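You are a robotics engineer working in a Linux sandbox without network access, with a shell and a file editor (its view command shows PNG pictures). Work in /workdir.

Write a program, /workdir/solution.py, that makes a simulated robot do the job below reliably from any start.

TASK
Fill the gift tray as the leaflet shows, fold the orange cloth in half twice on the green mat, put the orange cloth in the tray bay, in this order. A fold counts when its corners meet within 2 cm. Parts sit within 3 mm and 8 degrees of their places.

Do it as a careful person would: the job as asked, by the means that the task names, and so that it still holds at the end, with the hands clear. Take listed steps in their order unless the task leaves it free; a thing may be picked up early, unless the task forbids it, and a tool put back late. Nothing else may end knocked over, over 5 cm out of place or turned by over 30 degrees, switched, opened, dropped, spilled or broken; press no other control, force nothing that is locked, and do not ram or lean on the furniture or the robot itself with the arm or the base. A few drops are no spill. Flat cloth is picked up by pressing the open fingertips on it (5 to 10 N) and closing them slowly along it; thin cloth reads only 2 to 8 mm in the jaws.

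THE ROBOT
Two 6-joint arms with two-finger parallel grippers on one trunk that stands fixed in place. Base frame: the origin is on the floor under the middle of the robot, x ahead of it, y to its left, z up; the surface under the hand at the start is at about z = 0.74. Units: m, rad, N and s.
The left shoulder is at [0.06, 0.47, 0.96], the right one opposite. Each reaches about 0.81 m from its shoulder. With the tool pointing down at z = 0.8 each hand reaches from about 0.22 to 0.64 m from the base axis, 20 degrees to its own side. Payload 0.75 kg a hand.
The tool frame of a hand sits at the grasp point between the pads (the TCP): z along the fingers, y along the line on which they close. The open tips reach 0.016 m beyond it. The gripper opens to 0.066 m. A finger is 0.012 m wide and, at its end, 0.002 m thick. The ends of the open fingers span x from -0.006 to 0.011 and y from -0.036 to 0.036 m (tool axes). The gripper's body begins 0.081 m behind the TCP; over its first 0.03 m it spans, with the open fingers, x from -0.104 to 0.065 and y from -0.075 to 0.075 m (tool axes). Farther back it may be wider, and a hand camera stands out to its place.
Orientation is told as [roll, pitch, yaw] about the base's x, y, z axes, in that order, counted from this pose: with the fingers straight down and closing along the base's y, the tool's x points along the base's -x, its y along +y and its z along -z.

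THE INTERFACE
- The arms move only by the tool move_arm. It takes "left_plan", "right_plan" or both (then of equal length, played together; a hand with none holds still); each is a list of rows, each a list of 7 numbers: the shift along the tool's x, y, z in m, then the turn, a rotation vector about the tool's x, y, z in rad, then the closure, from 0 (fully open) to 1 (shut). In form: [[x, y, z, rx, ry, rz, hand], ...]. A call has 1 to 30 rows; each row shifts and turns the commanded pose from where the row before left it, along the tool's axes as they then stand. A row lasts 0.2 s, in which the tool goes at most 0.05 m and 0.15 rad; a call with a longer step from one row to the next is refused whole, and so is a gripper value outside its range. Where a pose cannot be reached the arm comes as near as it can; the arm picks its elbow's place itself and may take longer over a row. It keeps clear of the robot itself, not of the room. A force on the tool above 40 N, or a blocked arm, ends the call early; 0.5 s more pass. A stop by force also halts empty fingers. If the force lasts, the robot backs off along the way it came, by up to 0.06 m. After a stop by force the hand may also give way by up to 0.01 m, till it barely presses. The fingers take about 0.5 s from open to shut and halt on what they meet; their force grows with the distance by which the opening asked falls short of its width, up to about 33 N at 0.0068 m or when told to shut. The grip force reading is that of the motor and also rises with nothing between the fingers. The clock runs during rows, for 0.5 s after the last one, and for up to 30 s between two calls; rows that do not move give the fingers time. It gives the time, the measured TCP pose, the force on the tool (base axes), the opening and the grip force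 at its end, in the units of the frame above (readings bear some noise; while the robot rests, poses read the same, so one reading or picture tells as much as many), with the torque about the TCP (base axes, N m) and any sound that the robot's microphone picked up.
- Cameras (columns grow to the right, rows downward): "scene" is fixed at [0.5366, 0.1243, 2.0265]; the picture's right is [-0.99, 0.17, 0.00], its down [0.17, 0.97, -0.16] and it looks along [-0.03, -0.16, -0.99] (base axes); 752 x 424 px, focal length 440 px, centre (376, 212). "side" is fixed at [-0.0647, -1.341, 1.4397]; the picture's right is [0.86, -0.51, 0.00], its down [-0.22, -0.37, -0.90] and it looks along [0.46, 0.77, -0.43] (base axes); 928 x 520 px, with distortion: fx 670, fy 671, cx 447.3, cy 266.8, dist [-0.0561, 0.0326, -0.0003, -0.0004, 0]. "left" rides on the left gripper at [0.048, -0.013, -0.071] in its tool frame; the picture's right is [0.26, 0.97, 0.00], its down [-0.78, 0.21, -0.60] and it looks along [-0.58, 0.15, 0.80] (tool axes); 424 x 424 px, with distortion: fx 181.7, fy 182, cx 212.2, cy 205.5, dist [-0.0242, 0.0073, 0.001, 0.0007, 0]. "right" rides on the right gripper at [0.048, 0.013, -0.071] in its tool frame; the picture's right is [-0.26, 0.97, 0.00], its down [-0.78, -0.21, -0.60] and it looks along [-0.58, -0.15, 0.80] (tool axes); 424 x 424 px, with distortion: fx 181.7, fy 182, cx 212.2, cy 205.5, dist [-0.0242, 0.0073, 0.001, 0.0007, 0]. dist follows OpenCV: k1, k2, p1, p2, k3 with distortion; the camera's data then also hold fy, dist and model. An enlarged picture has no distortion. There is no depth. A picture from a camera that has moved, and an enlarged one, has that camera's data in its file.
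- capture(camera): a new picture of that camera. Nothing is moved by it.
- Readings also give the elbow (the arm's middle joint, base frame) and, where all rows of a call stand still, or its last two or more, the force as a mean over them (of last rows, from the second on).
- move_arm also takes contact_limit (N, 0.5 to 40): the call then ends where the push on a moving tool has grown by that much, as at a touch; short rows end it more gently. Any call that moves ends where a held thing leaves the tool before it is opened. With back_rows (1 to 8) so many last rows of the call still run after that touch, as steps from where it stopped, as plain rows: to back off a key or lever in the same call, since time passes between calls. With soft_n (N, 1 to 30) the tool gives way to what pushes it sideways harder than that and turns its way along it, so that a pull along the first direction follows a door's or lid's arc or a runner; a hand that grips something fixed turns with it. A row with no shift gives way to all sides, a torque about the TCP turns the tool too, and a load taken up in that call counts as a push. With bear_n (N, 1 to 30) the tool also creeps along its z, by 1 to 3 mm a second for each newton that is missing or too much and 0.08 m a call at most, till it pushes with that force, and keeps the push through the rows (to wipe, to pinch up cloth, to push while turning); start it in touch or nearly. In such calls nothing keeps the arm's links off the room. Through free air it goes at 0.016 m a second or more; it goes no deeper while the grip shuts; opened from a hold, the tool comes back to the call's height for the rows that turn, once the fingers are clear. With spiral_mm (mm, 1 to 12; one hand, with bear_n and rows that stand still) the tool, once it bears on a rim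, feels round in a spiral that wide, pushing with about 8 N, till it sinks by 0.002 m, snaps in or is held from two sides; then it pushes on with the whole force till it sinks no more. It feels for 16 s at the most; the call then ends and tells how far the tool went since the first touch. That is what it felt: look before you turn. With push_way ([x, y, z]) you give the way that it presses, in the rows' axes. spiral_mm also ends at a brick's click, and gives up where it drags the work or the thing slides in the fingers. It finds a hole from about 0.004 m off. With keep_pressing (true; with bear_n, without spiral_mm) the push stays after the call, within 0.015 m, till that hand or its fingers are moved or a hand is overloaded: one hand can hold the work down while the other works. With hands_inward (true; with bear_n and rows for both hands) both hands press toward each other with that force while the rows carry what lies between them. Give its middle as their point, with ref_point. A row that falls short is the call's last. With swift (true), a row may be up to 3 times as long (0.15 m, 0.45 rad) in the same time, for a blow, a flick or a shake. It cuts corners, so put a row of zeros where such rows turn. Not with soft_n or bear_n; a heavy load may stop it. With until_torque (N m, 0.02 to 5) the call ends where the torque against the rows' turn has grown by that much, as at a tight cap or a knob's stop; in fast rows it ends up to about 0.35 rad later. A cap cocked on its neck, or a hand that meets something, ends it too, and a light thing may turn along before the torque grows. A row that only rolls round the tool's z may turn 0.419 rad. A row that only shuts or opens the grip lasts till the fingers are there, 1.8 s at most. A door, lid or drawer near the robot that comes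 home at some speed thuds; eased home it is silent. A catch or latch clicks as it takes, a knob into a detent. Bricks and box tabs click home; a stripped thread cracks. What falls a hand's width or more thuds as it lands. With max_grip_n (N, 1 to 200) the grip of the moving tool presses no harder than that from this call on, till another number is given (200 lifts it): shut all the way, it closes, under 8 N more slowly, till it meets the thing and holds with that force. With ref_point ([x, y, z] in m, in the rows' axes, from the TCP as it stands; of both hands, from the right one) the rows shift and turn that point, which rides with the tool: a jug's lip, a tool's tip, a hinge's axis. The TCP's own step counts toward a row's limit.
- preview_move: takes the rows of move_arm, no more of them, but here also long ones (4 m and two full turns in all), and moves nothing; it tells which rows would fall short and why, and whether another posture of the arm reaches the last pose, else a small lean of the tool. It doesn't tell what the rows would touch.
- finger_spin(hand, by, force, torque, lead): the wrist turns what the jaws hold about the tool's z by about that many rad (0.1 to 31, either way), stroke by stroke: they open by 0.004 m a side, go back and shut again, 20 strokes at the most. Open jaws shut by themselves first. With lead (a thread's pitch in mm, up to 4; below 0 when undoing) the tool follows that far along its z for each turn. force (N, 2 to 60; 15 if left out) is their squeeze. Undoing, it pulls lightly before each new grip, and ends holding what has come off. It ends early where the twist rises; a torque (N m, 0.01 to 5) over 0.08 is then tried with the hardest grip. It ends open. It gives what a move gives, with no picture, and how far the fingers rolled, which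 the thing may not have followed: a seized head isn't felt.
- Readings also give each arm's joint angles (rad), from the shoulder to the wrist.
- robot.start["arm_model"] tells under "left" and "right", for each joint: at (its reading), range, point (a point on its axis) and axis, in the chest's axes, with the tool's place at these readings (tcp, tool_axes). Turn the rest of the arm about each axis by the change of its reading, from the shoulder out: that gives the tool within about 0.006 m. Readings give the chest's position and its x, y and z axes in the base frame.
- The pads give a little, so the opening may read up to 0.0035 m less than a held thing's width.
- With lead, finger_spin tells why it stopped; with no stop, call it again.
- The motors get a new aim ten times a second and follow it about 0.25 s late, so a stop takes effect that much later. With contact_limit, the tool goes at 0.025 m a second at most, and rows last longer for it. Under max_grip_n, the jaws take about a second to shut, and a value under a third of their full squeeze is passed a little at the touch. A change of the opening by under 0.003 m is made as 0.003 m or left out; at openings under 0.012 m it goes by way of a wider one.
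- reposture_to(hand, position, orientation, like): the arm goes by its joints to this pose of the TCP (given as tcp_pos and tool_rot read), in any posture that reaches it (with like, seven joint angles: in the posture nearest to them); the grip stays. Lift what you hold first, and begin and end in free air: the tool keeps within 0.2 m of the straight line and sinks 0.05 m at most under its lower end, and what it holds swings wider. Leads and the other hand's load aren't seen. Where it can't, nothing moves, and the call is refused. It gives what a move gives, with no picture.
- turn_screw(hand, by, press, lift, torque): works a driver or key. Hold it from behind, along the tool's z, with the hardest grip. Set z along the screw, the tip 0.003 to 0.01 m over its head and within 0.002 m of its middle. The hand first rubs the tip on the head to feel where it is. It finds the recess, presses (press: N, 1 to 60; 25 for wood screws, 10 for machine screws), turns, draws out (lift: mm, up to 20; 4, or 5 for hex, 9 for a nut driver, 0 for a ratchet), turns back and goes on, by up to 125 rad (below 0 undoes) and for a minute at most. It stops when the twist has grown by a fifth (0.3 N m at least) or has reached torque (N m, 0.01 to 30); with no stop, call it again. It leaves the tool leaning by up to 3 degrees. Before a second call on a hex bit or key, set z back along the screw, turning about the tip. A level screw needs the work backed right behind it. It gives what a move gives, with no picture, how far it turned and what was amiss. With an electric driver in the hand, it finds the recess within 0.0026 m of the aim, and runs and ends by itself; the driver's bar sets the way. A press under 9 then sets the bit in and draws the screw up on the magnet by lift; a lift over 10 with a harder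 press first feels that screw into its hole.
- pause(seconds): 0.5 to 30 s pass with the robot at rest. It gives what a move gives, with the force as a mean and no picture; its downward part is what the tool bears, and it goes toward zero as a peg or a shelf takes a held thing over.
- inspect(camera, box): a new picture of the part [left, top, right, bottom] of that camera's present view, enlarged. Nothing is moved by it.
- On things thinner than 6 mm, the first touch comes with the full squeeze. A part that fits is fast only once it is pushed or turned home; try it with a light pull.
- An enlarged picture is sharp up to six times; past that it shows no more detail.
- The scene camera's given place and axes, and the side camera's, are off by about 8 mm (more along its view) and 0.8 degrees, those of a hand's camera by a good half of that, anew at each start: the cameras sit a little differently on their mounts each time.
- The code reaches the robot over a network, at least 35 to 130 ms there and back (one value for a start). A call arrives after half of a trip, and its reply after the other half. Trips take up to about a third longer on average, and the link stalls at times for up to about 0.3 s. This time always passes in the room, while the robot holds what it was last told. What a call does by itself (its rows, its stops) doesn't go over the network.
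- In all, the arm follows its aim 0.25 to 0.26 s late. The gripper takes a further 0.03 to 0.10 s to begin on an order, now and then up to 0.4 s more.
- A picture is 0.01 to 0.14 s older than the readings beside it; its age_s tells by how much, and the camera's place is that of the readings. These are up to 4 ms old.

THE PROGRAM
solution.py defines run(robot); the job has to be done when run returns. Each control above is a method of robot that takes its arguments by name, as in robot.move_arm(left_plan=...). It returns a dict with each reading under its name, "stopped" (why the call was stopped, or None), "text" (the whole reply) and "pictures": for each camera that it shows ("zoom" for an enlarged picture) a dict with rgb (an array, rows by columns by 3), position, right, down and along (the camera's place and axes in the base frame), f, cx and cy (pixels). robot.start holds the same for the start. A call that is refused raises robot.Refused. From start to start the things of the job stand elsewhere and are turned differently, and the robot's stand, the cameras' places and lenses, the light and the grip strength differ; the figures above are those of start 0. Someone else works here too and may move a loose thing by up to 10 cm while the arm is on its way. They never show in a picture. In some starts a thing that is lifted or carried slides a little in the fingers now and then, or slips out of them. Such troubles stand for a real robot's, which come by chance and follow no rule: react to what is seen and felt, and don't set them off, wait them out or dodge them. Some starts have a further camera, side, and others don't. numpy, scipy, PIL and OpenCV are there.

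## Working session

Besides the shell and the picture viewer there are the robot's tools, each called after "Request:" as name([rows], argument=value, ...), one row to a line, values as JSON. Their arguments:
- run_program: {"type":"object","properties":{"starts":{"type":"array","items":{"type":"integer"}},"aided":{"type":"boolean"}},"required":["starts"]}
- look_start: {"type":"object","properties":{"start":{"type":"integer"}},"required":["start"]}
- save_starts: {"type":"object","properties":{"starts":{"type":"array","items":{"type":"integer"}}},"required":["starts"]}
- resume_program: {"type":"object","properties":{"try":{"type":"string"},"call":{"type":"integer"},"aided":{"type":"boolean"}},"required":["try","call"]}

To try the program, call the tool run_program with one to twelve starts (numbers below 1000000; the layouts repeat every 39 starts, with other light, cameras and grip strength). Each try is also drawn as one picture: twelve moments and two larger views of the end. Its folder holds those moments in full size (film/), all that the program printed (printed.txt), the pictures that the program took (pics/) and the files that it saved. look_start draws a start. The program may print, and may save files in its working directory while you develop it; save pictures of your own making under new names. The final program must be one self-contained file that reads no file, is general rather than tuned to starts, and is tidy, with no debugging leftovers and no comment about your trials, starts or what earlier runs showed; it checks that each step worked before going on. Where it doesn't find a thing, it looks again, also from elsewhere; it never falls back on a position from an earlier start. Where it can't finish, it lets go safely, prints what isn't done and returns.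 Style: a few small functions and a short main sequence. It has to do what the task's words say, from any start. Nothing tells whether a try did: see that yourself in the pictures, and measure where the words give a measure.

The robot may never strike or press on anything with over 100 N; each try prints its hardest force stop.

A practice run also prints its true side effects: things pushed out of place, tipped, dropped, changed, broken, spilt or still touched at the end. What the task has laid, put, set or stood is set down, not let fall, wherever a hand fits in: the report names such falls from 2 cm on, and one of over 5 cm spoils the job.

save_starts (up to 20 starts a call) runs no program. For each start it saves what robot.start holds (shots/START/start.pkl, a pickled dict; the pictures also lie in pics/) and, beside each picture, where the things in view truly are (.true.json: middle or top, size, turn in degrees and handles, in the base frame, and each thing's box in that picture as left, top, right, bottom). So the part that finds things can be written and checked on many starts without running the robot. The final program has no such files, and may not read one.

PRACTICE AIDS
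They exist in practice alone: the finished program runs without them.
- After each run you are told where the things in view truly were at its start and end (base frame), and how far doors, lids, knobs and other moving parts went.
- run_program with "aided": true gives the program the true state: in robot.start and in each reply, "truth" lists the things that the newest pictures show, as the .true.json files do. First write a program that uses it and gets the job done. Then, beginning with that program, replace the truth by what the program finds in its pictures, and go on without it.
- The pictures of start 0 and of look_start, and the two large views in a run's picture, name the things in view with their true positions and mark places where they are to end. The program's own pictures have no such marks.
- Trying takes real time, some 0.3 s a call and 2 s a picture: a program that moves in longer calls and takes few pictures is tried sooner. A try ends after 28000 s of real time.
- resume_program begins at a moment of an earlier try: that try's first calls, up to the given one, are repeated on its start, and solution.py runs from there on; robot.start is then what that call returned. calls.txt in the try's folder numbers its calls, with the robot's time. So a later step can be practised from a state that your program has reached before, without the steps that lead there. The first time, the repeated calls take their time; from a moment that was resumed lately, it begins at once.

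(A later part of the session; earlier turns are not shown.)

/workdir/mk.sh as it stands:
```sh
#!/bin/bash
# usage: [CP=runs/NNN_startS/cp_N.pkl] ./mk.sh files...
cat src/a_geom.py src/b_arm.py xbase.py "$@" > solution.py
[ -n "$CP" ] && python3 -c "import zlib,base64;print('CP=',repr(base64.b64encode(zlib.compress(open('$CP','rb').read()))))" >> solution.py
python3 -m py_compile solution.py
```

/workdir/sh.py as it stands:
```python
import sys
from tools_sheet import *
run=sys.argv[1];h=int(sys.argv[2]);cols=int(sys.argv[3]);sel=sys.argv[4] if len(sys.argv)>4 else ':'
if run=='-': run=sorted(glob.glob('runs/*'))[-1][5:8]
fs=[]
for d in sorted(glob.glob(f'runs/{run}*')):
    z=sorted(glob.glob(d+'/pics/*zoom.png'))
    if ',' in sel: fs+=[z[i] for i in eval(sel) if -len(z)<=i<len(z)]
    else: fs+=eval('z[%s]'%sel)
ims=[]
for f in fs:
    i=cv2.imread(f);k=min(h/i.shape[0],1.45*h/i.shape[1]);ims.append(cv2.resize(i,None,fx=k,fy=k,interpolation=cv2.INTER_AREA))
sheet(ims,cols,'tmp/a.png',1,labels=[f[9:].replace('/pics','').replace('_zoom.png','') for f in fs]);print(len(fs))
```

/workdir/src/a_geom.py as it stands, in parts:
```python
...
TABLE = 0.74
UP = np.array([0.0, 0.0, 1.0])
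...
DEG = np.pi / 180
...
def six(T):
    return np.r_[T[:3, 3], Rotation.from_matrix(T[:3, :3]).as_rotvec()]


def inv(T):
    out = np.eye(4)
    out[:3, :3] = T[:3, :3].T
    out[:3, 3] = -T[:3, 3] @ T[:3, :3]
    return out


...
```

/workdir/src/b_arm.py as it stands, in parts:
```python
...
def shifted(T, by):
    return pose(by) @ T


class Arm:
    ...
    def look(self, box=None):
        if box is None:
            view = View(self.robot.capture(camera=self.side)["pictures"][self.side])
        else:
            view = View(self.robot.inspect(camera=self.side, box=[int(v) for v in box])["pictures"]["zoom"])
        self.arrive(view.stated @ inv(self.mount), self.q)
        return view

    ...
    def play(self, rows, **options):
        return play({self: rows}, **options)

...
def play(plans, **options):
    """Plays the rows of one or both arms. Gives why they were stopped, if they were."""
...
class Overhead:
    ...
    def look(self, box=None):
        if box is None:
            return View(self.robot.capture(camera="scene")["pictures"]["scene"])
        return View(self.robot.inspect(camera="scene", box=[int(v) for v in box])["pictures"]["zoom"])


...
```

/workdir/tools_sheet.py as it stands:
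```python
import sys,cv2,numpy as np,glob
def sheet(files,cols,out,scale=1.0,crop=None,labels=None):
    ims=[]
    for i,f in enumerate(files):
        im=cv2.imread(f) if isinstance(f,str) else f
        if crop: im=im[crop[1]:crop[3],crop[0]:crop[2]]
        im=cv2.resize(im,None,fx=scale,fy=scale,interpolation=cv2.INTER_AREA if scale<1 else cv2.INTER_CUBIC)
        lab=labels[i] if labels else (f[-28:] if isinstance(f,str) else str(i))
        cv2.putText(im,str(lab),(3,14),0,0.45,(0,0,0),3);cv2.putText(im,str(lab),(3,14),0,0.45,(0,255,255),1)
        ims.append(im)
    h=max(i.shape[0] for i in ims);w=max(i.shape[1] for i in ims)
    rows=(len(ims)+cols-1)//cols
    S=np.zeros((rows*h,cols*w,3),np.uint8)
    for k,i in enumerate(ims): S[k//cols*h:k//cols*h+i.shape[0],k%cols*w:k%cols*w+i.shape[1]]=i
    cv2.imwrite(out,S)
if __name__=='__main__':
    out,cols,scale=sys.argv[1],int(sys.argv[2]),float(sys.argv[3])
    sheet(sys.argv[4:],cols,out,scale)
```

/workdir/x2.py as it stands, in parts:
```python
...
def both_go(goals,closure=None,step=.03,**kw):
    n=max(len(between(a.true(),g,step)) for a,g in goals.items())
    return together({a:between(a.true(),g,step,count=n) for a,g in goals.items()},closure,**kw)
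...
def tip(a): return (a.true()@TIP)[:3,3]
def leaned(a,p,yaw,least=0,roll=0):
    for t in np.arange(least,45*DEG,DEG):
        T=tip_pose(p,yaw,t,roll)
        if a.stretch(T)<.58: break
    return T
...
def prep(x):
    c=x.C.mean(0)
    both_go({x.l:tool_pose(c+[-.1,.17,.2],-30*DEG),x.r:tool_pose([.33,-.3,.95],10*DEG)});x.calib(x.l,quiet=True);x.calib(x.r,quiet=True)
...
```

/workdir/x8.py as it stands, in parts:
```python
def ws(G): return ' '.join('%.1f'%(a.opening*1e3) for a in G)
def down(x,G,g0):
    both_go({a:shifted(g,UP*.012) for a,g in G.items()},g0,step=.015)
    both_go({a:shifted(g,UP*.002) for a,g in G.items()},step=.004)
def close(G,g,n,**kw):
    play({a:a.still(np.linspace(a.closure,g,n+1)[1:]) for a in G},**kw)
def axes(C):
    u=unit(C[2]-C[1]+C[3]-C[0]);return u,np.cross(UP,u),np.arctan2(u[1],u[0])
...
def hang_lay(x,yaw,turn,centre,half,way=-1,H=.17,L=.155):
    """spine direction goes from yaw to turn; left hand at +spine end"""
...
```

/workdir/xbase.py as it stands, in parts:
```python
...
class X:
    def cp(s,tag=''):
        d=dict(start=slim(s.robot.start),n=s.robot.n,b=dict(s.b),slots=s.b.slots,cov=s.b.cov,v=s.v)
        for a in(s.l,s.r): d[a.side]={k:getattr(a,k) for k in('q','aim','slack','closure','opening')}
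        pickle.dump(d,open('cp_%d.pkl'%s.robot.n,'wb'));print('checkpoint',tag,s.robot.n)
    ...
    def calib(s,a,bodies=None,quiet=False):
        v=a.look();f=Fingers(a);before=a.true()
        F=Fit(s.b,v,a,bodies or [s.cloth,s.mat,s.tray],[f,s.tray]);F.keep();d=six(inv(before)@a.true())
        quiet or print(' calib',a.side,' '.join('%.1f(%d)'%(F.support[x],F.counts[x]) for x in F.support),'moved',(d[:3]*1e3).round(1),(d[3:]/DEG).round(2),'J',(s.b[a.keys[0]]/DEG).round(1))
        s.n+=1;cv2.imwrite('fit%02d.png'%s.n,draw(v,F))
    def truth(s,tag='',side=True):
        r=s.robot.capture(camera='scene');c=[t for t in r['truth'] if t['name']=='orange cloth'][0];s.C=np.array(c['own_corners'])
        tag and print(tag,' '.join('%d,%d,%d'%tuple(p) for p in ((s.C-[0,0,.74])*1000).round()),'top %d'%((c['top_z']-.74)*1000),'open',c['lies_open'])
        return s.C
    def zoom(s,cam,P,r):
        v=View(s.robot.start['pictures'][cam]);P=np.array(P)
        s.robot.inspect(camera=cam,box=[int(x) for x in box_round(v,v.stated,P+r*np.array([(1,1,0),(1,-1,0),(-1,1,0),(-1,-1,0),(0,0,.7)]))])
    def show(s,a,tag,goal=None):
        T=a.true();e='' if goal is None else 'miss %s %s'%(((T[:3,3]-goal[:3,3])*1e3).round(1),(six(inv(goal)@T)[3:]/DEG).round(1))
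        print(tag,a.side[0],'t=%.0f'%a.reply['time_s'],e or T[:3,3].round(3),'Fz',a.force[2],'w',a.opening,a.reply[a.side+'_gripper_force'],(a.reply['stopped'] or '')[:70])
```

Request:
run_program(starts=[30,20,2,15], aided=true)

```text
start 30: the program ran to its end; ended at 31 s after 25 calls; force stops 0; side effects: none; picture: runs/021_start30/film.png
truly, at the start (base frame, m): incense stand middle [0.526, -0.207, 0.757], turned -169.0 degrees; blue powder jar middle [0.605, -0.418, 0.765], turned 145.0 degrees; brass bell middle [0.572, -0.301, 0.779], turned 139.0 degrees; green powder jar middle [0.358, -0.265, 0.765], turned -14.0 degrees; brass candlestick middle [0.279, -0.298, 0.763], turned -128.0 degrees; white candle middle [0.461, -0.225, 0.765], turned -2.0 degrees; stubby incense stick middle [0.427, -0.302, 0.758], turned 3.0 degrees; orange cloth middle [0.439, 0.009, 0.742], its own corners [[0.257, 0.16, 0.74], [0.282, -0.168, 0.74], [0.621, -0.144, 0.74], [0.596, 0.185, 0.74]], 100% lying open; green mat top [0.547, -0.18, 0.74], turned -90.0 degrees; tray bay top [0.365, -0.485, 0.745], turned -90.0 degrees; red-lined gift tray middle [0.396, -0.485, 0.752], turned -90.0 degrees; leaflet middle [0.768, -0.468, 0.873], turned -82.0 degrees
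truly, at the end (base frame, m): incense stand middle [0.526, -0.207, 0.757], turned -169.0 degrees; blue powder jar middle [0.605, -0.418, 0.765], turned 145.0 degrees; brass bell middle [0.572, -0.301, 0.779], turned 139.0 degrees; green powder jar middle [0.358, -0.265, 0.765], turned -14.0 degrees; brass candlestick middle [0.279, -0.298, 0.763], turned -128.0 degrees; white candle middle [0.461, -0.225, 0.765], turned -2.0 degrees; stubby incense stick middle [0.427, -0.302, 0.758], turned 3.0 degrees; orange cloth middle [0.329, -0.004, 0.744], its own corners [[0.282, 0.159, 0.74], [0.323, -0.178, 0.74], [0.265, -0.163, 0.754], [0.25, 0.153, 0.761]], 50% lying open; green mat top [0.547, -0.18, 0.74], turned -90.0 degrees; tray bay top [0.365, -0.485, 0.745], turned -90.0 degrees; floor fan vanes middle [0.447, 0.684, 0.99], turned to 0.0 degrees (shut 0.0, open 180.0); red-lined gift tray middle [0.396, -0.485, 0.752], turned -90.0 degrees
truly, parts that move: floor fan vanes turns from 0 (shut) to 180 (open) degrees: 0 at the start, 0 to 0 on the way, 0 at the end
start 257,160,0 282,-168,0 621,-144,0 596,185,0 top 17 open 1.0
stretch [np.float64(0.579), np.float64(0.58)]
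checkpoint down 9
shut l t=17 miss [ 1.3 -2.5 -0.6] [-0.2 -0.7 -0.9] Fz 9.1 w 0.0018 32.5 
shut r t=17 miss [4.4 8.6 1.7] [ 0.8 -0.8 -0.3] Fz 7.2 w 0.0018 25.4 
shut 285,160,0 327,-178,0 617,-136,0 571,180,0 top 24 open 0.9
1.8 1.8
over 282,159,0 323,-178,0 309,-161,13 279,157,11 top 30 open 0.42
checkpoint over 19
folded 282,159,0 323,-178,0 265,-163,14 250,153,21 top 28 open 0.5
gaps [ 32.   6. -21.] [ 58. -15. -14.]
checkpoint folded 25

start 20: the program ran to its end; ended at 28 s after 25 calls; force stops 0; side effects: none; picture: runs/021_start20/film.png
truly, at the start (base frame, m): incense stand middle [0.441, -0.216, 0.757], turned 123.0 degrees; blue powder jar middle [0.556, -0.294, 0.765], turned 106.0 degrees; brass bell middle [0.447, -0.288, 0.779], turned -110.0 degrees; green powder jar middle [0.585, -0.22, 0.765], turned -39.0 degrees; brass candlestick middle [0.362, -0.216, 0.763], turned 79.0 degrees; white candle middle [0.36, -0.303, 0.765], turned -97.0 degrees; stubby incense stick middle [0.3, -0.198, 0.758], turned -62.0 degrees; orange cloth middle [0.436, 0.045, 0.742], its own corners [[0.227, 0.156, 0.74], [0.318, -0.161, 0.74], [0.645, -0.068, 0.74], [0.554, 0.25, 0.74]], 100% lying open; green mat top [0.547, -0.18, 0.74], turned -90.0 degrees; tray bay top [0.365, -0.485, 0.745], turned -90.0 degrees; red-lined gift tray middle [0.396, -0.485, 0.752], turned -90.0 degrees
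truly, at the end (base frame, m): incense stand middle [0.441, -0.216, 0.757], turned 123.0 degrees; blue powder jar middle [0.556, -0.294, 0.765], turned 106.0 degrees; brass bell middle [0.447, -0.288, 0.779], turned -110.0 degrees; green powder jar middle [0.585, -0.22, 0.765], turned -39.0 degrees; brass candlestick middle [0.362, -0.216, 0.763], turned 79.0 degrees; white candle middle [0.36, -0.303, 0.765], turned -97.0 degrees; stubby incense stick middle [0.3, -0.198, 0.758], turned -62.0 degrees; orange cloth middle [0.33, 0.0, 0.745], its own corners [[0.267, 0.157, 0.74], [0.369, -0.165, 0.74], [0.322, -0.135, 0.745], [0.25, 0.126, 0.753]], 45% lying open; green mat top [0.547, -0.18, 0.74], turned -90.0 degrees; tray bay top [0.365, -0.485, 0.745], turned -90.0 degrees; floor fan vanes middle [0.447, 0.684, 0.99], turned to 0.0 degrees (shut 0.0, open 180.0); red-lined gift tray middle [0.396, -0.485, 0.752], turned -90.0 degrees
truly, parts that move: floor fan vanes turns from 0 (shut) to 180 (open) degrees: 0 at the start, 0 to 0 on the way, 0 at the end
start 227,156,0 318,-161,0 645,-68,0 554,250,0 top 17 open 1.0
stretch [np.float64(0.542), np.float64(0.58)]
checkpoint down 9
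shut l t=16 miss [-1.  -2.7 -0.7] [ 0.2 -0.5  0.3] Fz 8.5 w 0.0016 20.6 
shut r t=16 miss [ 7.  12.2  4.2] [ 0.3 -1.8 -0.2] Fz 6.9 w 0.0016 22.4 
shut 266,155,0 370,-164,0 616,-36,0 535,222,0 top 23 open 0.87
1.6 1.6
over 267,156,0 369,-165,0 334,-141,15 246,126,13 top 35 open 0.43
checkpoint over 19
folded 267,157,0 369,-165,0 322,-135,5 250,126,13 top 29 open 0.45
gaps [ 17.  31. -13.] [ 47. -30.  -5.]
checkpoint folded 25

start 2: the program ran to its end; ended at 22 s after 13 calls; force stops 0; side effects: gift cloth is still touched; picture: runs/021_start2/film.png
truly, at the start (base frame, m): incense stand middle [0.601, -0.203, 0.757], turned -21.0 degrees; blue powder jar middle [0.372, -0.249, 0.765], turned -67.0 degrees; brass bell middle [0.476, -0.261, 0.779], turned 106.0 degrees; green powder jar middle [0.256, -0.228, 0.765], turned 7.0 degrees; brass candlestick middle [0.311, -0.165, 0.763], turned -98.0 degrees; white candle middle [0.548, -0.214, 0.765], turned -125.0 degrees; stubby incense stick middle [0.307, -0.244, 0.758], turned 132.0 degrees; orange cloth middle [0.407, 0.073, 0.742], its own corners [[0.226, 0.225, 0.74], [0.249, -0.104, 0.74], [0.588, -0.081, 0.74], [0.565, 0.249, 0.74]], 100% lying open; green mat top [0.547, -0.13, 0.74], turned -90.0 degrees; tray bay top [0.365, -0.435, 0.745], turned -90.0 degrees; red-lined gift tray middle [0.396, -0.435, 0.752], turned -90.0 degrees
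truly, at the end (base frame, m): incense stand middle [0.601, -0.203, 0.757], turned -21.0 degrees; blue powder jar middle [0.372, -0.249, 0.765], turned -67.0 degrees; brass bell middle [0.476, -0.261, 0.779], turned 106.0 degrees; green powder jar middle [0.256, -0.228, 0.765], turned 7.0 degrees; brass candlestick middle [0.311, -0.165, 0.763], turned -98.0 degrees; white candle middle [0.548, -0.214, 0.765], turned -125.0 degrees; stubby incense stick middle [0.307, -0.244, 0.758], turned 132.0 degrees; orange cloth middle [0.438, 0.077, 0.742], its own corners [[0.267, 0.236, 0.74], [0.292, -0.103, 0.74], [0.556, -0.073, 0.74], [0.554, 0.242, 0.74]], 88% lying open; green mat top [0.547, -0.13, 0.74], turned -90.0 degrees; tray bay top [0.365, -0.435, 0.745], turned -90.0 degrees; leaflet middle [0.789, -0.344, 0.873], turned -88.0 degrees; red-lined gift tray middle [0.396, -0.435, 0.752], turned -90.0 degrees
start 226,225,0 249,-104,0 588,-81,0 565,249,0 top 17 open 1.0
stretch [np.float64(0.527), np.float64(0.58)]
checkpoint down 9
shut l t=22 miss [ 5.3 -5.5 -0.3] [-0.9 -1.4 -0.1] Fz 7.6 w 0.0 11.9 
shut r t=22 miss [2.8 9.4 0.7] [ 0.1 -0.9  0.2] Fz 7.1 w 0.0018 33.2 
shut 267,236,0 292,-103,0 556,-73,0 554,242,0 top 22 open 0.88

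start 15: the program ran to its end; ended at 29 s after 25 calls; force stops 0; side effects: none; picture: runs/021_start15/film.png
truly, at the start (base frame, m): incense stand middle [0.546, -0.187, 0.757], turned 12.0 degrees; blue powder jar middle [0.389, -0.192, 0.765], turned -138.0 degrees; brass bell middle [0.647, -0.26, 0.779], turned -146.0 degrees; green powder jar middle [0.542, -0.258, 0.765], turned -66.0 degrees; brass candlestick middle [0.369, -0.274, 0.763], turned 18.0 degrees; white candle middle [0.29, -0.215, 0.765], turned 85.0 degrees; stubby incense stick middle [0.472, -0.289, 0.758], turned -131.0 degrees; orange cloth middle [0.448, 0.077, 0.742], its own corners [[0.265, 0.227, 0.74], [0.292, -0.102, 0.74], [0.631, -0.074, 0.74], [0.603, 0.255, 0.74]], 100% lying open; green mat top [0.597, -0.13, 0.74], turned -90.0 degrees; tray bay top [0.415, -0.435, 0.745], turned -90.0 degrees; red-lined gift tray middle [0.446, -0.435, 0.752], turned -90.0 degrees
truly, at the end (base frame, m): incense stand middle [0.546, -0.187, 0.757], turned 12.0 degrees; blue powder jar middle [0.389, -0.192, 0.765], turned -138.0 degrees; brass bell middle [0.647, -0.26, 0.779], turned -146.0 degrees; green powder jar middle [0.542, -0.258, 0.765], turned -66.0 degrees; brass candlestick middle [0.369, -0.274, 0.763], turned 18.0 degrees; white candle middle [0.29, -0.215, 0.765], turned 85.0 degrees; stubby incense stick middle [0.472, -0.289, 0.758], turned -131.0 degrees; orange cloth middle [0.335, 0.077, 0.743], its own corners [[0.299, 0.245, 0.74], [0.335, -0.092, 0.74], [0.302, -0.072, 0.744], [0.293, 0.201, 0.744]], 46% lying open; green mat top [0.597, -0.13, 0.74], turned -90.0 degrees; tray bay top [0.415, -0.435, 0.745], turned -90.0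 degrees; red-lined gift tray middle [0.446, -0.435, 0.752], turned -90.0 degrees; floor fan vanes middle [0.497, 0.735, 0.99], turned to 0.0 degrees (shut 0.0, open 180.0)
truly, parts that move: floor fan vanes turns from 0 (shut) to 180 (open) degrees: 0 at the start, 0 to 0 on the way, 0 at the end
start 265,227,0 292,-102,0 631,-74,0 603,255,0 top 17 open 1.0
stretch [np.float64(0.575), np.float64(0.579)]
checkpoint down 9
shut l t=16 miss [ 0.6 -1.4 -1.7] [-0.4 -0.3 -0.1] Fz 7.8 w 0.0019 24.4 
shut r t=16 miss [0.5 4.5 4.1] [-0.1 -0.5 -0.4] Fz 7.9 w 0.0017 23.4 
shut 300,237,0 330,-92,0 603,-46,0 584,228,0 top 20 open 0.85
1.9 1.7
over 299,245,0 336,-92,0 313,-77,15 290,203,12 top 34 open 0.43
checkpoint over 19
folded 299,245,0 335,-92,0 302,-72,4 293,201,4 top 30 open 0.46
gaps [ 6. 44. -4.] [ 33. -20.  -4.]
checkpoint folded 25
```

```bash
cd /workdir && python3 sh.py - 300 5
```

```text
16
```

View /workdir/tmp/a.png

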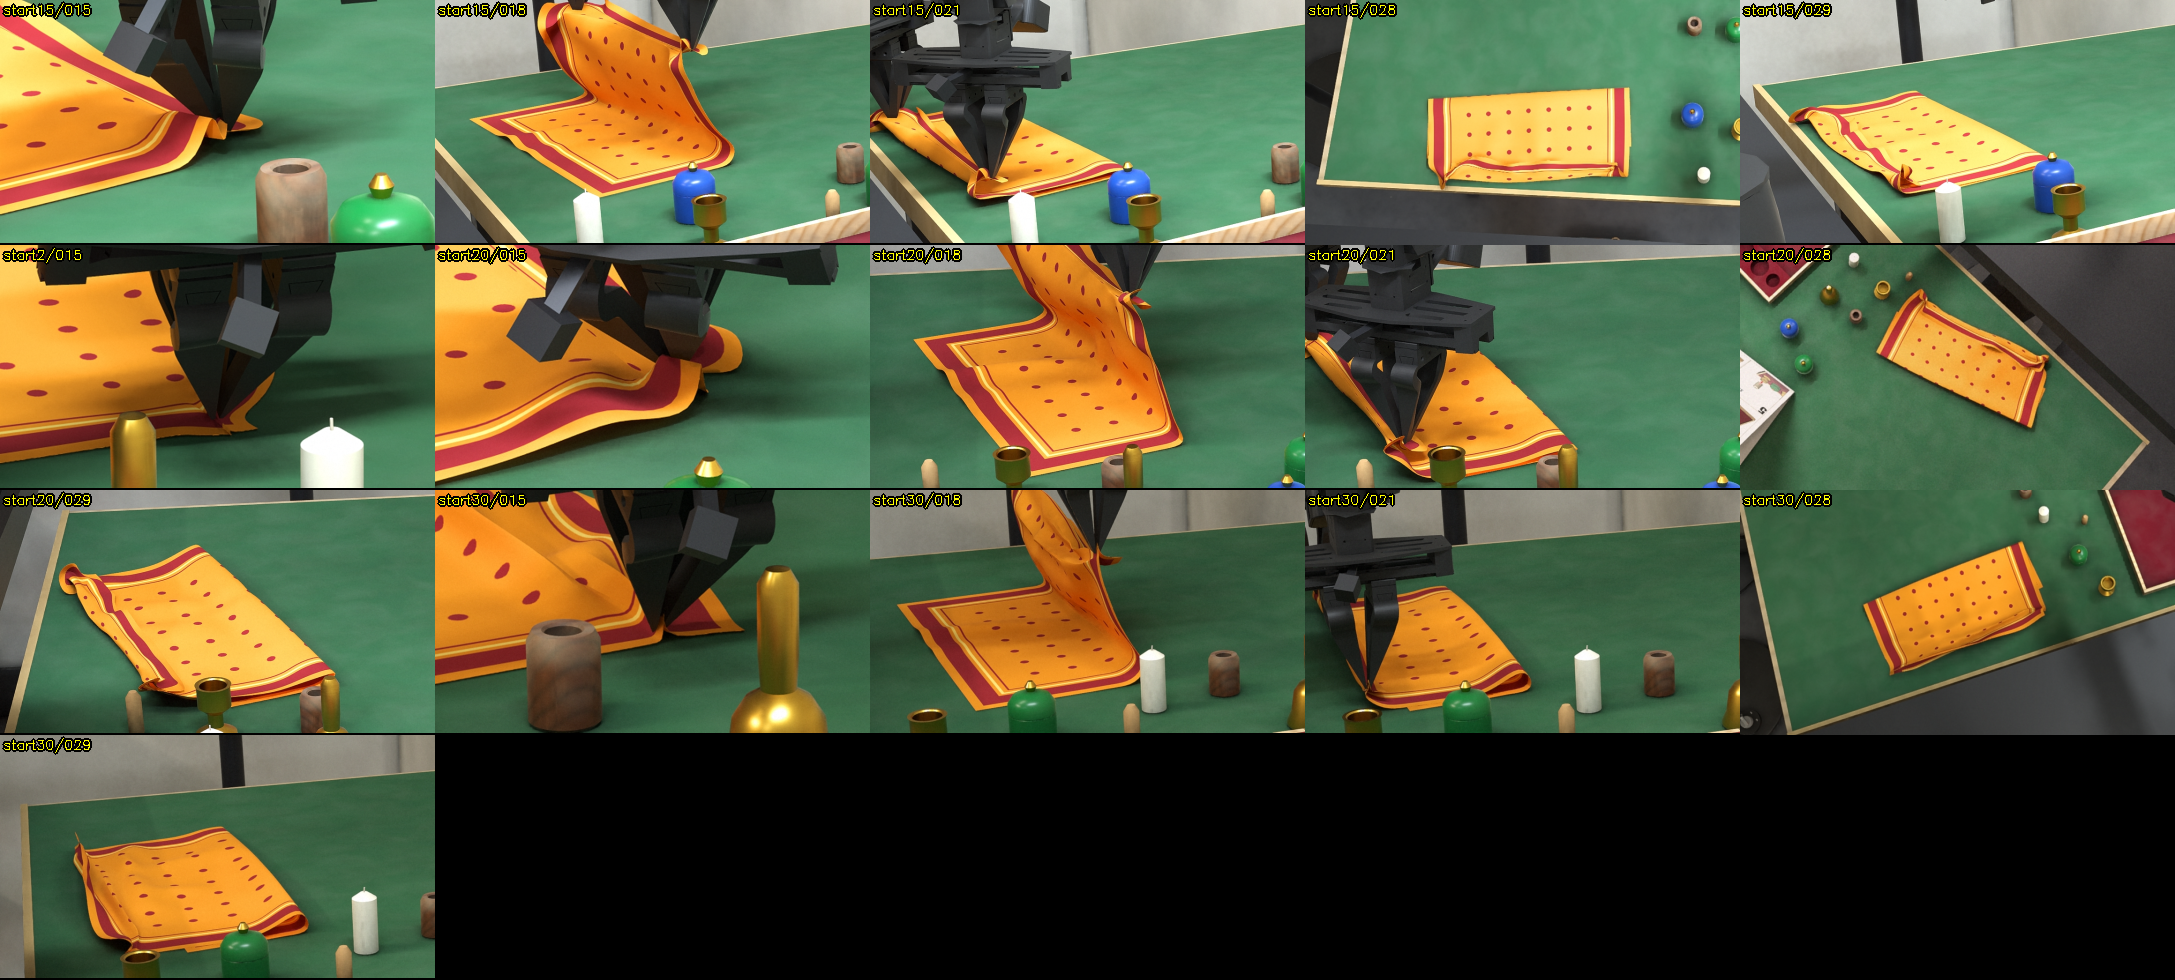

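```bash
cd /workdir && cat > x11r.py <<'E'
def ends(x,off,inset=.028):
    l,r=x.l,x.r;C=x.truth();u,v,yaw=axes(C)
    return {l:leaned(l,(C[2]+C[3])/2-u*inset+v*off,yaw),r:leaned(r,(C[0]+C[1])/2+u*inset+v*off,yaw)},yaw
def report(x,tag):
    l,r=x.l,x.r;C=x.truth(tag);u,v,yaw=axes(C)
    print('   w',ws([r,l]),'near',[round(1e3*abs((C[i]-tip(r))@v)) for i in (0,1)],'far',[round(1e3*abs((C[i]-tip(l))@v)) for i in (3,2)],'z',(1e3*(tip(r)[2]-TABLE)).round(1),(1e3*(tip(l)[2]-TABLE)).round(1))
    x.zoom('side',C.mean(0),.16)
def run(robot):
    x=X(robot);prep(x);l,r=x.l,x.r
    h={20:.006,30:.004,2:.009}[x.id]
    G,yaw=ends(x,.035,.04)
    both_go({a:shifted(g,UP*.09) for a,g in G.items()},0)
    for a in G: x.calib(a,quiet=True)
    both_go({a:shifted(g,UP*.025) for a,g in G.items()},.15,step=.015);x.cp('above')
    both_go({a:shifted(g,UP*h) for a,g in G.items()},step=.005)
    close(G,1,10);report(x,'shut');r.look([106,106,318,318]);x.cp('shut')
    if min(a.opening for a in G)<.0005: return
    C=hang_lay(x,yaw,np.pi/2,[.34,.02],.128,way=1,H=.2,L=.2)
    print('gaps',((C[0]-C[1])*1e3).round(),((C[3]-C[2])*1e3).round());x.cp('folded')
E
./mk.sh x2.py x8.py x11r.py
```

```text
(no output)
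```

Request:
run_program(starts=[20,2], aided=true)

```text
start 20: the program ran to its end; ended at 51 s after 29 calls; force stops 0; side effects: none; picture: runs/022_start20/film.png
truly, at the start (base frame, m): incense stand middle [0.441, -0.216, 0.757], turned 123.0 degrees; blue powder jar middle [0.556, -0.294, 0.765], turned 106.0 degrees; brass bell middle [0.447, -0.288, 0.779], turned -110.0 degrees; green powder jar middle [0.585, -0.22, 0.765], turned -39.0 degrees; brass candlestick middle [0.362, -0.216, 0.763], turned 79.0 degrees; white candle middle [0.36, -0.303, 0.765], turned -97.0 degrees; stubby incense stick middle [0.3, -0.198, 0.758], turned -62.0 degrees; orange cloth middle [0.436, 0.045, 0.742], its own corners [[0.227, 0.156, 0.74], [0.318, -0.161, 0.74], [0.645, -0.068, 0.74], [0.554, 0.25, 0.74]], 100% lying open; green mat top [0.547, -0.18, 0.74], turned -90.0 degrees; tray bay top [0.365, -0.485, 0.745], turned -90.0 degrees; red-lined gift tray middle [0.396, -0.485, 0.752], turned -90.0 degrees
truly, at the end (base frame, m): incense stand middle [0.441, -0.216, 0.757], turned 123.0 degrees; blue powder jar middle [0.556, -0.294, 0.765], turned 106.0 degrees; brass bell middle [0.447, -0.288, 0.779], turned -110.0 degrees; green powder jar middle [0.585, -0.22, 0.765], turned -39.0 degrees; brass candlestick middle [0.362, -0.216, 0.763], turned 79.0 degrees; white candle middle [0.36, -0.303, 0.765], turned -97.0 degrees; stubby incense stick middle [0.3, -0.198, 0.758], turned -62.0 degrees; orange cloth middle [0.472, 0.021, 0.742], its own corners [[0.441, -0.157, 0.74], [0.351, -0.136, 0.74], [0.374, 0.2, 0.74], [0.431, 0.174, 0.741]], 60% lying open; green mat top [0.547, -0.18, 0.74], turned -90.0 degrees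; tray bay top [0.365, -0.485, 0.745], turned -90.0 degrees; floor fan vanes middle [0.447, 0.684, 0.99], turned to 0.0 degrees (shut 0.0, open 180.0); red-lined gift tray middle [0.396, -0.485, 0.752], turned -90.0 degrees
truly, parts that move: floor fan vanes turns from 0 (shut) to 180 (open) degrees: 0 at the start, 0 to 0 on the way, 0 at the end
checkpoint above 8
shut 228,120,0 322,-147,0 646,-42,0 545,242,0 top 19 open 0.89
   w 1.6 1.6 near [100, 183] far [119, 182] z 1.0 2.6
checkpoint shut 13
hung 289,-157,113 318,-144,18 342,191,22 285,168,86 top 221 open 0.12
held 1.6 1.6
laid l t=42 miss [-2.2 -2.7 -1.6] [-0.8  0.5  0. ] Fz 1.9 w 0.0016 23.8 
laid r t=42 miss [-0.7  2.8 -0.6] [-0.2  0.  -0.2] Fz 2.5 w 0.0016 23.6 
folded 441,-157,0 351,-136,0 374,200,0 431,174,1 top 21 open 0.6
gaps [ 90. -21.   0.] [ 57. -26.   1.]
checkpoint folded 29

start 2: the program ran to its end; ended at 14 s after 13 calls; force stops 0; side effects: gift cloth is still touched; picture: runs/022_start2/film.png
truly, at the start (base frame, m): incense stand middle [0.601, -0.203, 0.757], turned -21.0 degrees; blue powder jar middle [0.372, -0.249, 0.765], turned -67.0 degrees; brass bell middle [0.476, -0.261, 0.779], turned 106.0 degrees; green powder jar middle [0.256, -0.228, 0.765], turned 7.0 degrees; brass candlestick middle [0.311, -0.165, 0.763], turned -98.0 degrees; white candle middle [0.548, -0.214, 0.765], turned -125.0 degrees; stubby incense stick middle [0.307, -0.244, 0.758], turned 132.0 degrees; orange cloth middle [0.407, 0.073, 0.742], its own corners [[0.226, 0.225, 0.74], [0.249, -0.104, 0.74], [0.588, -0.081, 0.74], [0.565, 0.249, 0.74]], 100% lying open; green mat top [0.547, -0.13, 0.74], turned -90.0 degrees; tray bay top [0.365, -0.435, 0.745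], turned -90.0 degrees; red-lined gift tray middle [0.396, -0.435, 0.752], turned -90.0 degrees
truly, at the end (base frame, m): incense stand middle [0.601, -0.203, 0.757], turned -21.0 degrees; blue powder jar middle [0.372, -0.249, 0.765], turned -67.0 degrees; brass bell middle [0.476, -0.261, 0.779], turned 106.0 degrees; green powder jar middle [0.256, -0.228, 0.765], turned 7.0 degrees; brass candlestick middle [0.311, -0.165, 0.763], turned -98.0 degrees; white candle middle [0.548, -0.214, 0.765], turned -125.0 degrees; stubby incense stick middle [0.307, -0.244, 0.758], turned 132.0 degrees; orange cloth middle [0.403, 0.074, 0.742], its own corners [[0.217, 0.192, 0.74], [0.239, -0.083, 0.74], [0.578, -0.081, 0.74], [0.552, 0.252, 0.74]], 94% lying open; green mat top [0.547, -0.13, 0.74], turned -90.0 degrees; tray bay top [0.365, -0.435, 0.745], turned -90.0 degrees
checkpoint above 8
shut 217,192,0 239,-83,0 578,-81,0 552,252,0 top 28 open 0.94
   w 1.8 0.0 near [97, 179] far [134, 200] z 8.9 6.2
checkpoint shut 13
```

```bash
cd /workdir && python3 sh.py - 280 6
```

```text
8
```

View /workdir/tmp/a.png

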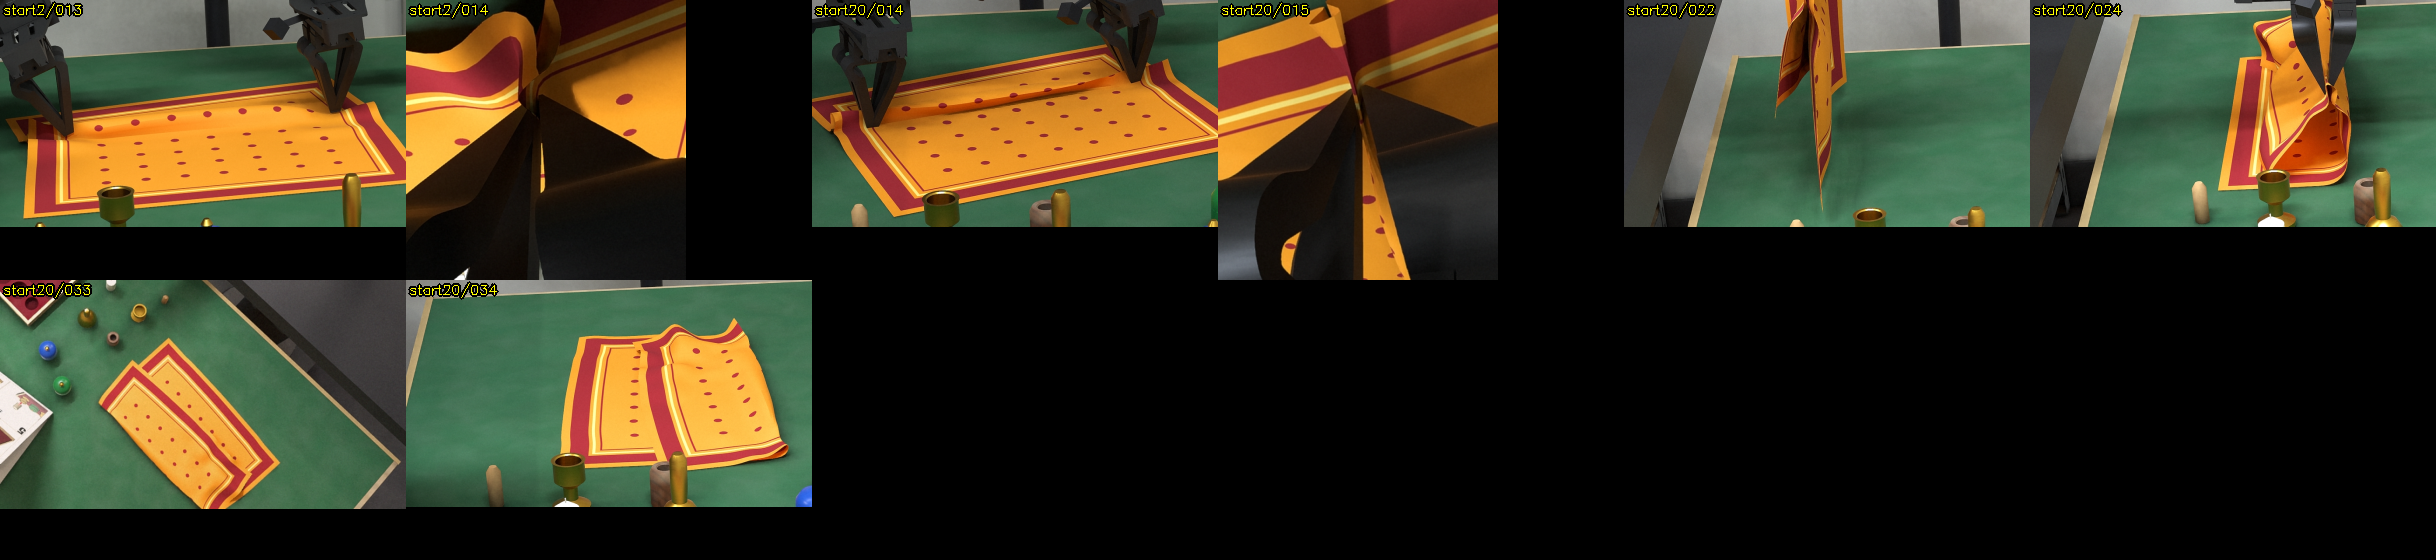

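```bash
cd /workdir && cat > x12r.py <<'E'
def sweep(x,G,d,g1,n,depth):
    """close to g1 while the hands travel by d"""
    g=np.linspace(next(iter(G)).closure,g1,n+1)[1:]
    paths={a:[shifted(G[a],d*t-UP*depth) for t in np.linspace(0,1,n+1)[1:]] for a in G}
    play({a:push_rows(a,paths[a],g) for a in G})
    for a in G: G[a]=shifted(G[a],d)
def push_rows(a,path,g):
    """rows relative to the last commanded pose, no feedback"""
    rows=[]
    for T,c in zip(path,g):
        rows.append([*map(float,six(inv(a.cmd)@T)),float(c)]);a.cmd=T
    a.closure=float(g[-1]);a.aim_lost=True
    return rows
def run(robot):
    x=X(robot);prep(x);l,r=x.l,x.r
    C=x.truth('start');u,v,yaw=axes(C);ins=.028
    G={l:leaned(l,(C[0]+C[3])/2-v*ins,yaw-90*DEG),r:leaned(r,(C[1]+C[2])/2+v*ins,yaw+90*DEG)}
    both_go({a:shifted(g,UP*.09) for a,g in G.items()},0)
    for a in G: x.calib(a,quiet=True)
    down(x,G,0);x.cp('down')
    for a in G: a.cmd=shifted(G[a],UP*.002)
    Z=np.zeros(3);D=.012
    sweep(x,G,Z,0,3,D)
    for a in G: x.show(a,'pressed',G[a])
    order={30:'vsuv',20:'usvs',2:'svus',15:'vuvs'}[x.id];sign=1
    for k in order:
        d={'s':Z,'u':u*.05,'v':v*.05}[k]*sign
        sweep(x,G,d*.2,0,2,D);sweep(x,G,d,.45,8,D)
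        x.truth(k+' closed');x.zoom('side',C.mean(0),.17);r.look([106,106,318,318]);l.look([106,106,318,318])
        sweep(x,G,-d*1.2,0,8,D);x.truth('  reopened')
E
./mk.sh x2.py x8.py x12r.py
```

```text
(no output)
```

Request:
run_program(starts=[30,20,2], aided=true)

```text
start 30: the program ran to its end; ended at 39 s after 42 calls; force stops 0; side effects: gift cloth is still touched; picture: runs/023_start30/film.png
truly, at the start (base frame, m): incense stand middle [0.526, -0.207, 0.757], turned -169.0 degrees; blue powder jar middle [0.605, -0.418, 0.765], turned 145.0 degrees; brass bell middle [0.572, -0.301, 0.779], turned 139.0 degrees; green powder jar middle [0.358, -0.265, 0.765], turned -14.0 degrees; brass candlestick middle [0.279, -0.298, 0.763], turned -128.0 degrees; white candle middle [0.461, -0.225, 0.765], turned -2.0 degrees; stubby incense stick middle [0.427, -0.302, 0.758], turned 3.0 degrees; orange cloth middle [0.439, 0.009, 0.742], its own corners [[0.257, 0.16, 0.74], [0.282, -0.168, 0.74], [0.621, -0.144, 0.74], [0.596, 0.185, 0.74]], 100% lying open; green mat top [0.547, -0.18, 0.74], turned -90.0 degrees; tray bay top [0.365, -0.485, 0.745], turned -90.0 degrees; red-lined gift tray middle [0.396, -0.485, 0.752], turned -90.0 degrees; leaflet middle [0.768, -0.468, 0.873], turned -82.0 degrees
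truly, at the end (base frame, m): incense stand middle [0.526, -0.207, 0.757], turned -169.0 degrees; blue powder jar middle [0.605, -0.418, 0.765], turned 145.0 degrees; brass bell middle [0.572, -0.301, 0.779], turned 139.0 degrees; green powder jar middle [0.358, -0.265, 0.765], turned -14.0 degrees; brass candlestick middle [0.279, -0.298, 0.763], turned -128.0 degrees; white candle middle [0.461, -0.225, 0.765], turned -2.0 degrees; stubby incense stick middle [0.427, -0.302, 0.758], turned 3.0 degrees; orange cloth middle [0.439, 0.021, 0.741], its own corners [[0.29, 0.187, 0.74], [0.311, -0.151, 0.74], [0.587, -0.15, 0.74], [0.59, 0.19, 0.74]], 87% lying open; green mat top [0.547, -0.18, 0.74], turned -90.0 degrees; tray bay top [0.365, -0.485, 0.745], turned -90.0 degrees; red-lined gift tray middle [0.396, -0.485, 0.752], turned -90.0 degrees
start 257,160,0 282,-168,0 621,-144,0 596,185,0 top 17 open 1.0
checkpoint down 9
pressed l t=12 miss [ 3.5 -1.9  0.1] [-0.8 -0.5  0.4] Fz 20.3 w 0.066 0.5 
pressed r t=12 miss [ 0.9  2.1 -0.2] [ 0.1 -0.6  0.4] Fz 20.8 w 0.066 0.1 
v closed 267,199,0 321,-136,0 634,-99,0 604,232,0 top 16 open 0.99
  reopened 277,193,0 284,-147,0 603,-151,0 611,189,0 top 8 open 0.98
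s closed 287,188,0 296,-151,0 599,-160,0 618,179,0 top 18 open 0.96
  reopened 273,182,0 293,-156,0 600,-154,0 604,186,0 top 16 open 0.97
u closed 331,174,0 371,-160,0 643,-159,0 655,179,0 top 30 open 0.9
  reopened 300,168,0 325,-168,0 611,-160,0 608,180,0 top 14 open 0.89
v closed 283,195,0 349,-136,5 599,-124,0 592,215,0 top 20 open 0.86
  reopened 291,188,0 311,-150,0 588,-149,0 589,190,0 top 18 open 0.87

start 20: the program ran to its end; ended at 33 s after 42 calls; force stops 0; side effects: gift cloth is still touched; picture: runs/023_start20/film.png
truly, at the start (base frame, m): incense stand middle [0.441, -0.216, 0.757], turned 123.0 degrees; blue powder jar middle [0.556, -0.294, 0.765], turned 106.0 degrees; brass bell middle [0.447, -0.288, 0.779], turned -110.0 degrees; green powder jar middle [0.585, -0.22, 0.765], turned -39.0 degrees; brass candlestick middle [0.362, -0.216, 0.763], turned 79.0 degrees; white candle middle [0.36, -0.303, 0.765], turned -97.0 degrees; stubby incense stick middle [0.3, -0.198, 0.758], turned -62.0 degrees; orange cloth middle [0.436, 0.045, 0.742], its own corners [[0.227, 0.156, 0.74], [0.318, -0.161, 0.74], [0.645, -0.068, 0.74], [0.554, 0.25, 0.74]], 100% lying open; green mat top [0.547, -0.18, 0.74], turned -90.0 degrees; tray bay top [0.365, -0.485, 0.745], turned -90.0 degrees; red-lined gift tray middle [0.396, -0.485, 0.752], turned -90.0 degrees
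truly, at the end (base frame, m): incense stand middle [0.441, -0.216, 0.757], turned 123.0 degrees; blue powder jar middle [0.556, -0.294, 0.765], turned 106.0 degrees; brass bell middle [0.447, -0.288, 0.779], turned -110.0 degrees; green powder jar middle [0.585, -0.22, 0.765], turned -39.0 degrees; brass candlestick middle [0.362, -0.216, 0.763], turned 79.0 degrees; white candle middle [0.36, -0.303, 0.765], turned -97.0 degrees; stubby incense stick middle [0.3, -0.198, 0.758], turned -62.0 degrees; orange cloth middle [0.453, 0.023, 0.742], its own corners [[0.267, 0.148, 0.74], [0.346, -0.173, 0.74], [0.652, -0.096, 0.74], [0.549, 0.228, 0.74]], 91% lying open; green mat top [0.547, -0.18, 0.74], turned -90.0 degrees; tray bay top [0.365, -0.485, 0.745], turned -90.0 degrees; leaflet middle [0.764, -0.387, 0.873], turned -81.0 degrees; red-lined gift tray middle [0.396, -0.485, 0.752], turned -90.0 degrees
start 227,156,0 318,-161,0 645,-68,0 554,250,0 top 17 open 1.0
checkpoint down 9
pressed l t=12 miss [ 2.6 -1.  -0.4] [-0.6 -0.5  0.2] Fz 26.8 w 0.066 0.0 
pressed r t=12 miss [0.4 0.8 1. ] [ 0.3 -0.3 -0.1] Fz 20.7 w 0.066 0.0 
u closed 262,170,0 365,-151,0 669,-51,0 555,261,0 top 25 open 0.94
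  reopened 266,172,0 364,-150,0 671,-54,0 555,264,0 top 24 open 0.95
s closed 274,180,0 358,-147,0 668,-62,0 565,259,0 top 25 open 0.95
  reopened 260,169,0 356,-149,0 659,-66,0 553,256,0 top 26 open 0.94
v closed 257,194,0 345,-133,0 655,-50,0 553,274,0 top 14 open 0.96
  reopened 271,156,5 338,-142,0 654,-84,0 542,237,0 top 27 open 0.88
s closed 269,148,0 348,-171,0 659,-88,0 544,232,0 top 20 open 0.91
  reopened 267,148,0 347,-173,0 652,-96,0 549,228,0 top 15 open 0.91

start 2: the program ran to its end; ended at 38 s after 42 calls; force stops 0; side effects: gift cloth is still touched; picture: runs/023_start2/film.png
truly, at the start (base frame, m): incense stand middle [0.601, -0.203, 0.757], turned -21.0 degrees; blue powder jar middle [0.372, -0.249, 0.765], turned -67.0 degrees; brass bell middle [0.476, -0.261, 0.779], turned 106.0 degrees; green powder jar middle [0.256, -0.228, 0.765], turned 7.0 degrees; brass candlestick middle [0.311, -0.165, 0.763], turned -98.0 degrees; white candle middle [0.548, -0.214, 0.765], turned -125.0 degrees; stubby incense stick middle [0.307, -0.244, 0.758], turned 132.0 degrees; orange cloth middle [0.407, 0.073, 0.742], its own corners [[0.226, 0.225, 0.74], [0.249, -0.104, 0.74], [0.588, -0.081, 0.74], [0.565, 0.249, 0.74]], 100% lying open; green mat top [0.547, -0.13, 0.74], turned -90.0 degrees; tray bay top [0.365, -0.435, 0.745], turned -90.0 degrees; red-lined gift tray middle [0.396, -0.435, 0.752], turned -90.0 degrees
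truly, at the end (base frame, m): incense stand middle [0.601, -0.203, 0.757], turned -21.0 degrees; blue powder jar middle [0.372, -0.249, 0.765], turned -67.0 degrees; brass bell middle [0.476, -0.261, 0.779], turned 106.0 degrees; green powder jar middle [0.256, -0.228, 0.765], turned 7.0 degrees; brass candlestick middle [0.311, -0.165, 0.763], turned -98.0 degrees; white candle middle [0.548, -0.214, 0.765], turned -125.0 degrees; stubby incense stick middle [0.307, -0.244, 0.758], turned 132.0 degrees; orange cloth middle [0.415, 0.075, 0.743], its own corners [[0.279, 0.241, 0.74], [0.29, -0.097, 0.74], [0.577, -0.083, 0.74], [0.539, 0.255, 0.74]], 84% lying open; green mat top [0.547, -0.13, 0.74], turned -90.0 degrees; tray bay top [0.365, -0.435, 0.745], turned -90.0 degrees; red-lined gift tray middle [0.396, -0.435, 0.752], turned -90.0 degrees
start 226,225,0 249,-104,0 588,-81,0 565,249,0 top 17 open 1.0
checkpoint down 9
pressed l t=12 miss [ 1.6 -2.9 -0. ] [-0.3 -0.6  0.2] Fz 25.3 w 0.0661 0.4 
pressed r t=12 miss [3.2 5.7 4.6] [ 0.6 -1.2 -0.9] Fz 19.6 w 0.0661 0.1 
s closed 246,235,0 268,-104,0 597,-70,0 543,265,0 top 27 open 0.97
  reopened 242,233,0 261,-102,0 593,-73,0 546,263,0 top 24 open 0.97
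v closed 246,271,0 282,-66,0 605,-30,0 552,306,0 top 24 open 0.96
  reopened 252,260,0 252,-78,0 579,-67,0 547,272,0 top 18 open 0.94
u closed 308,248,0 320,-89,0 594,-76,0 559,259,0 top 36 open 0.8
  reopened 283,241,0 292,-96,0 579,-84,0 544,254,0 top 26 open 0.83
s closed 282,240,0 293,-96,0 579,-84,0 544,254,0 top 24 open 0.84
  reopened 279,241,0 290,-97,0 577,-83,0 539,255,0 top 26 open 0.84
```

```bash
cd /workdir && python3 sh.py - 230 6
```

```text
36
```

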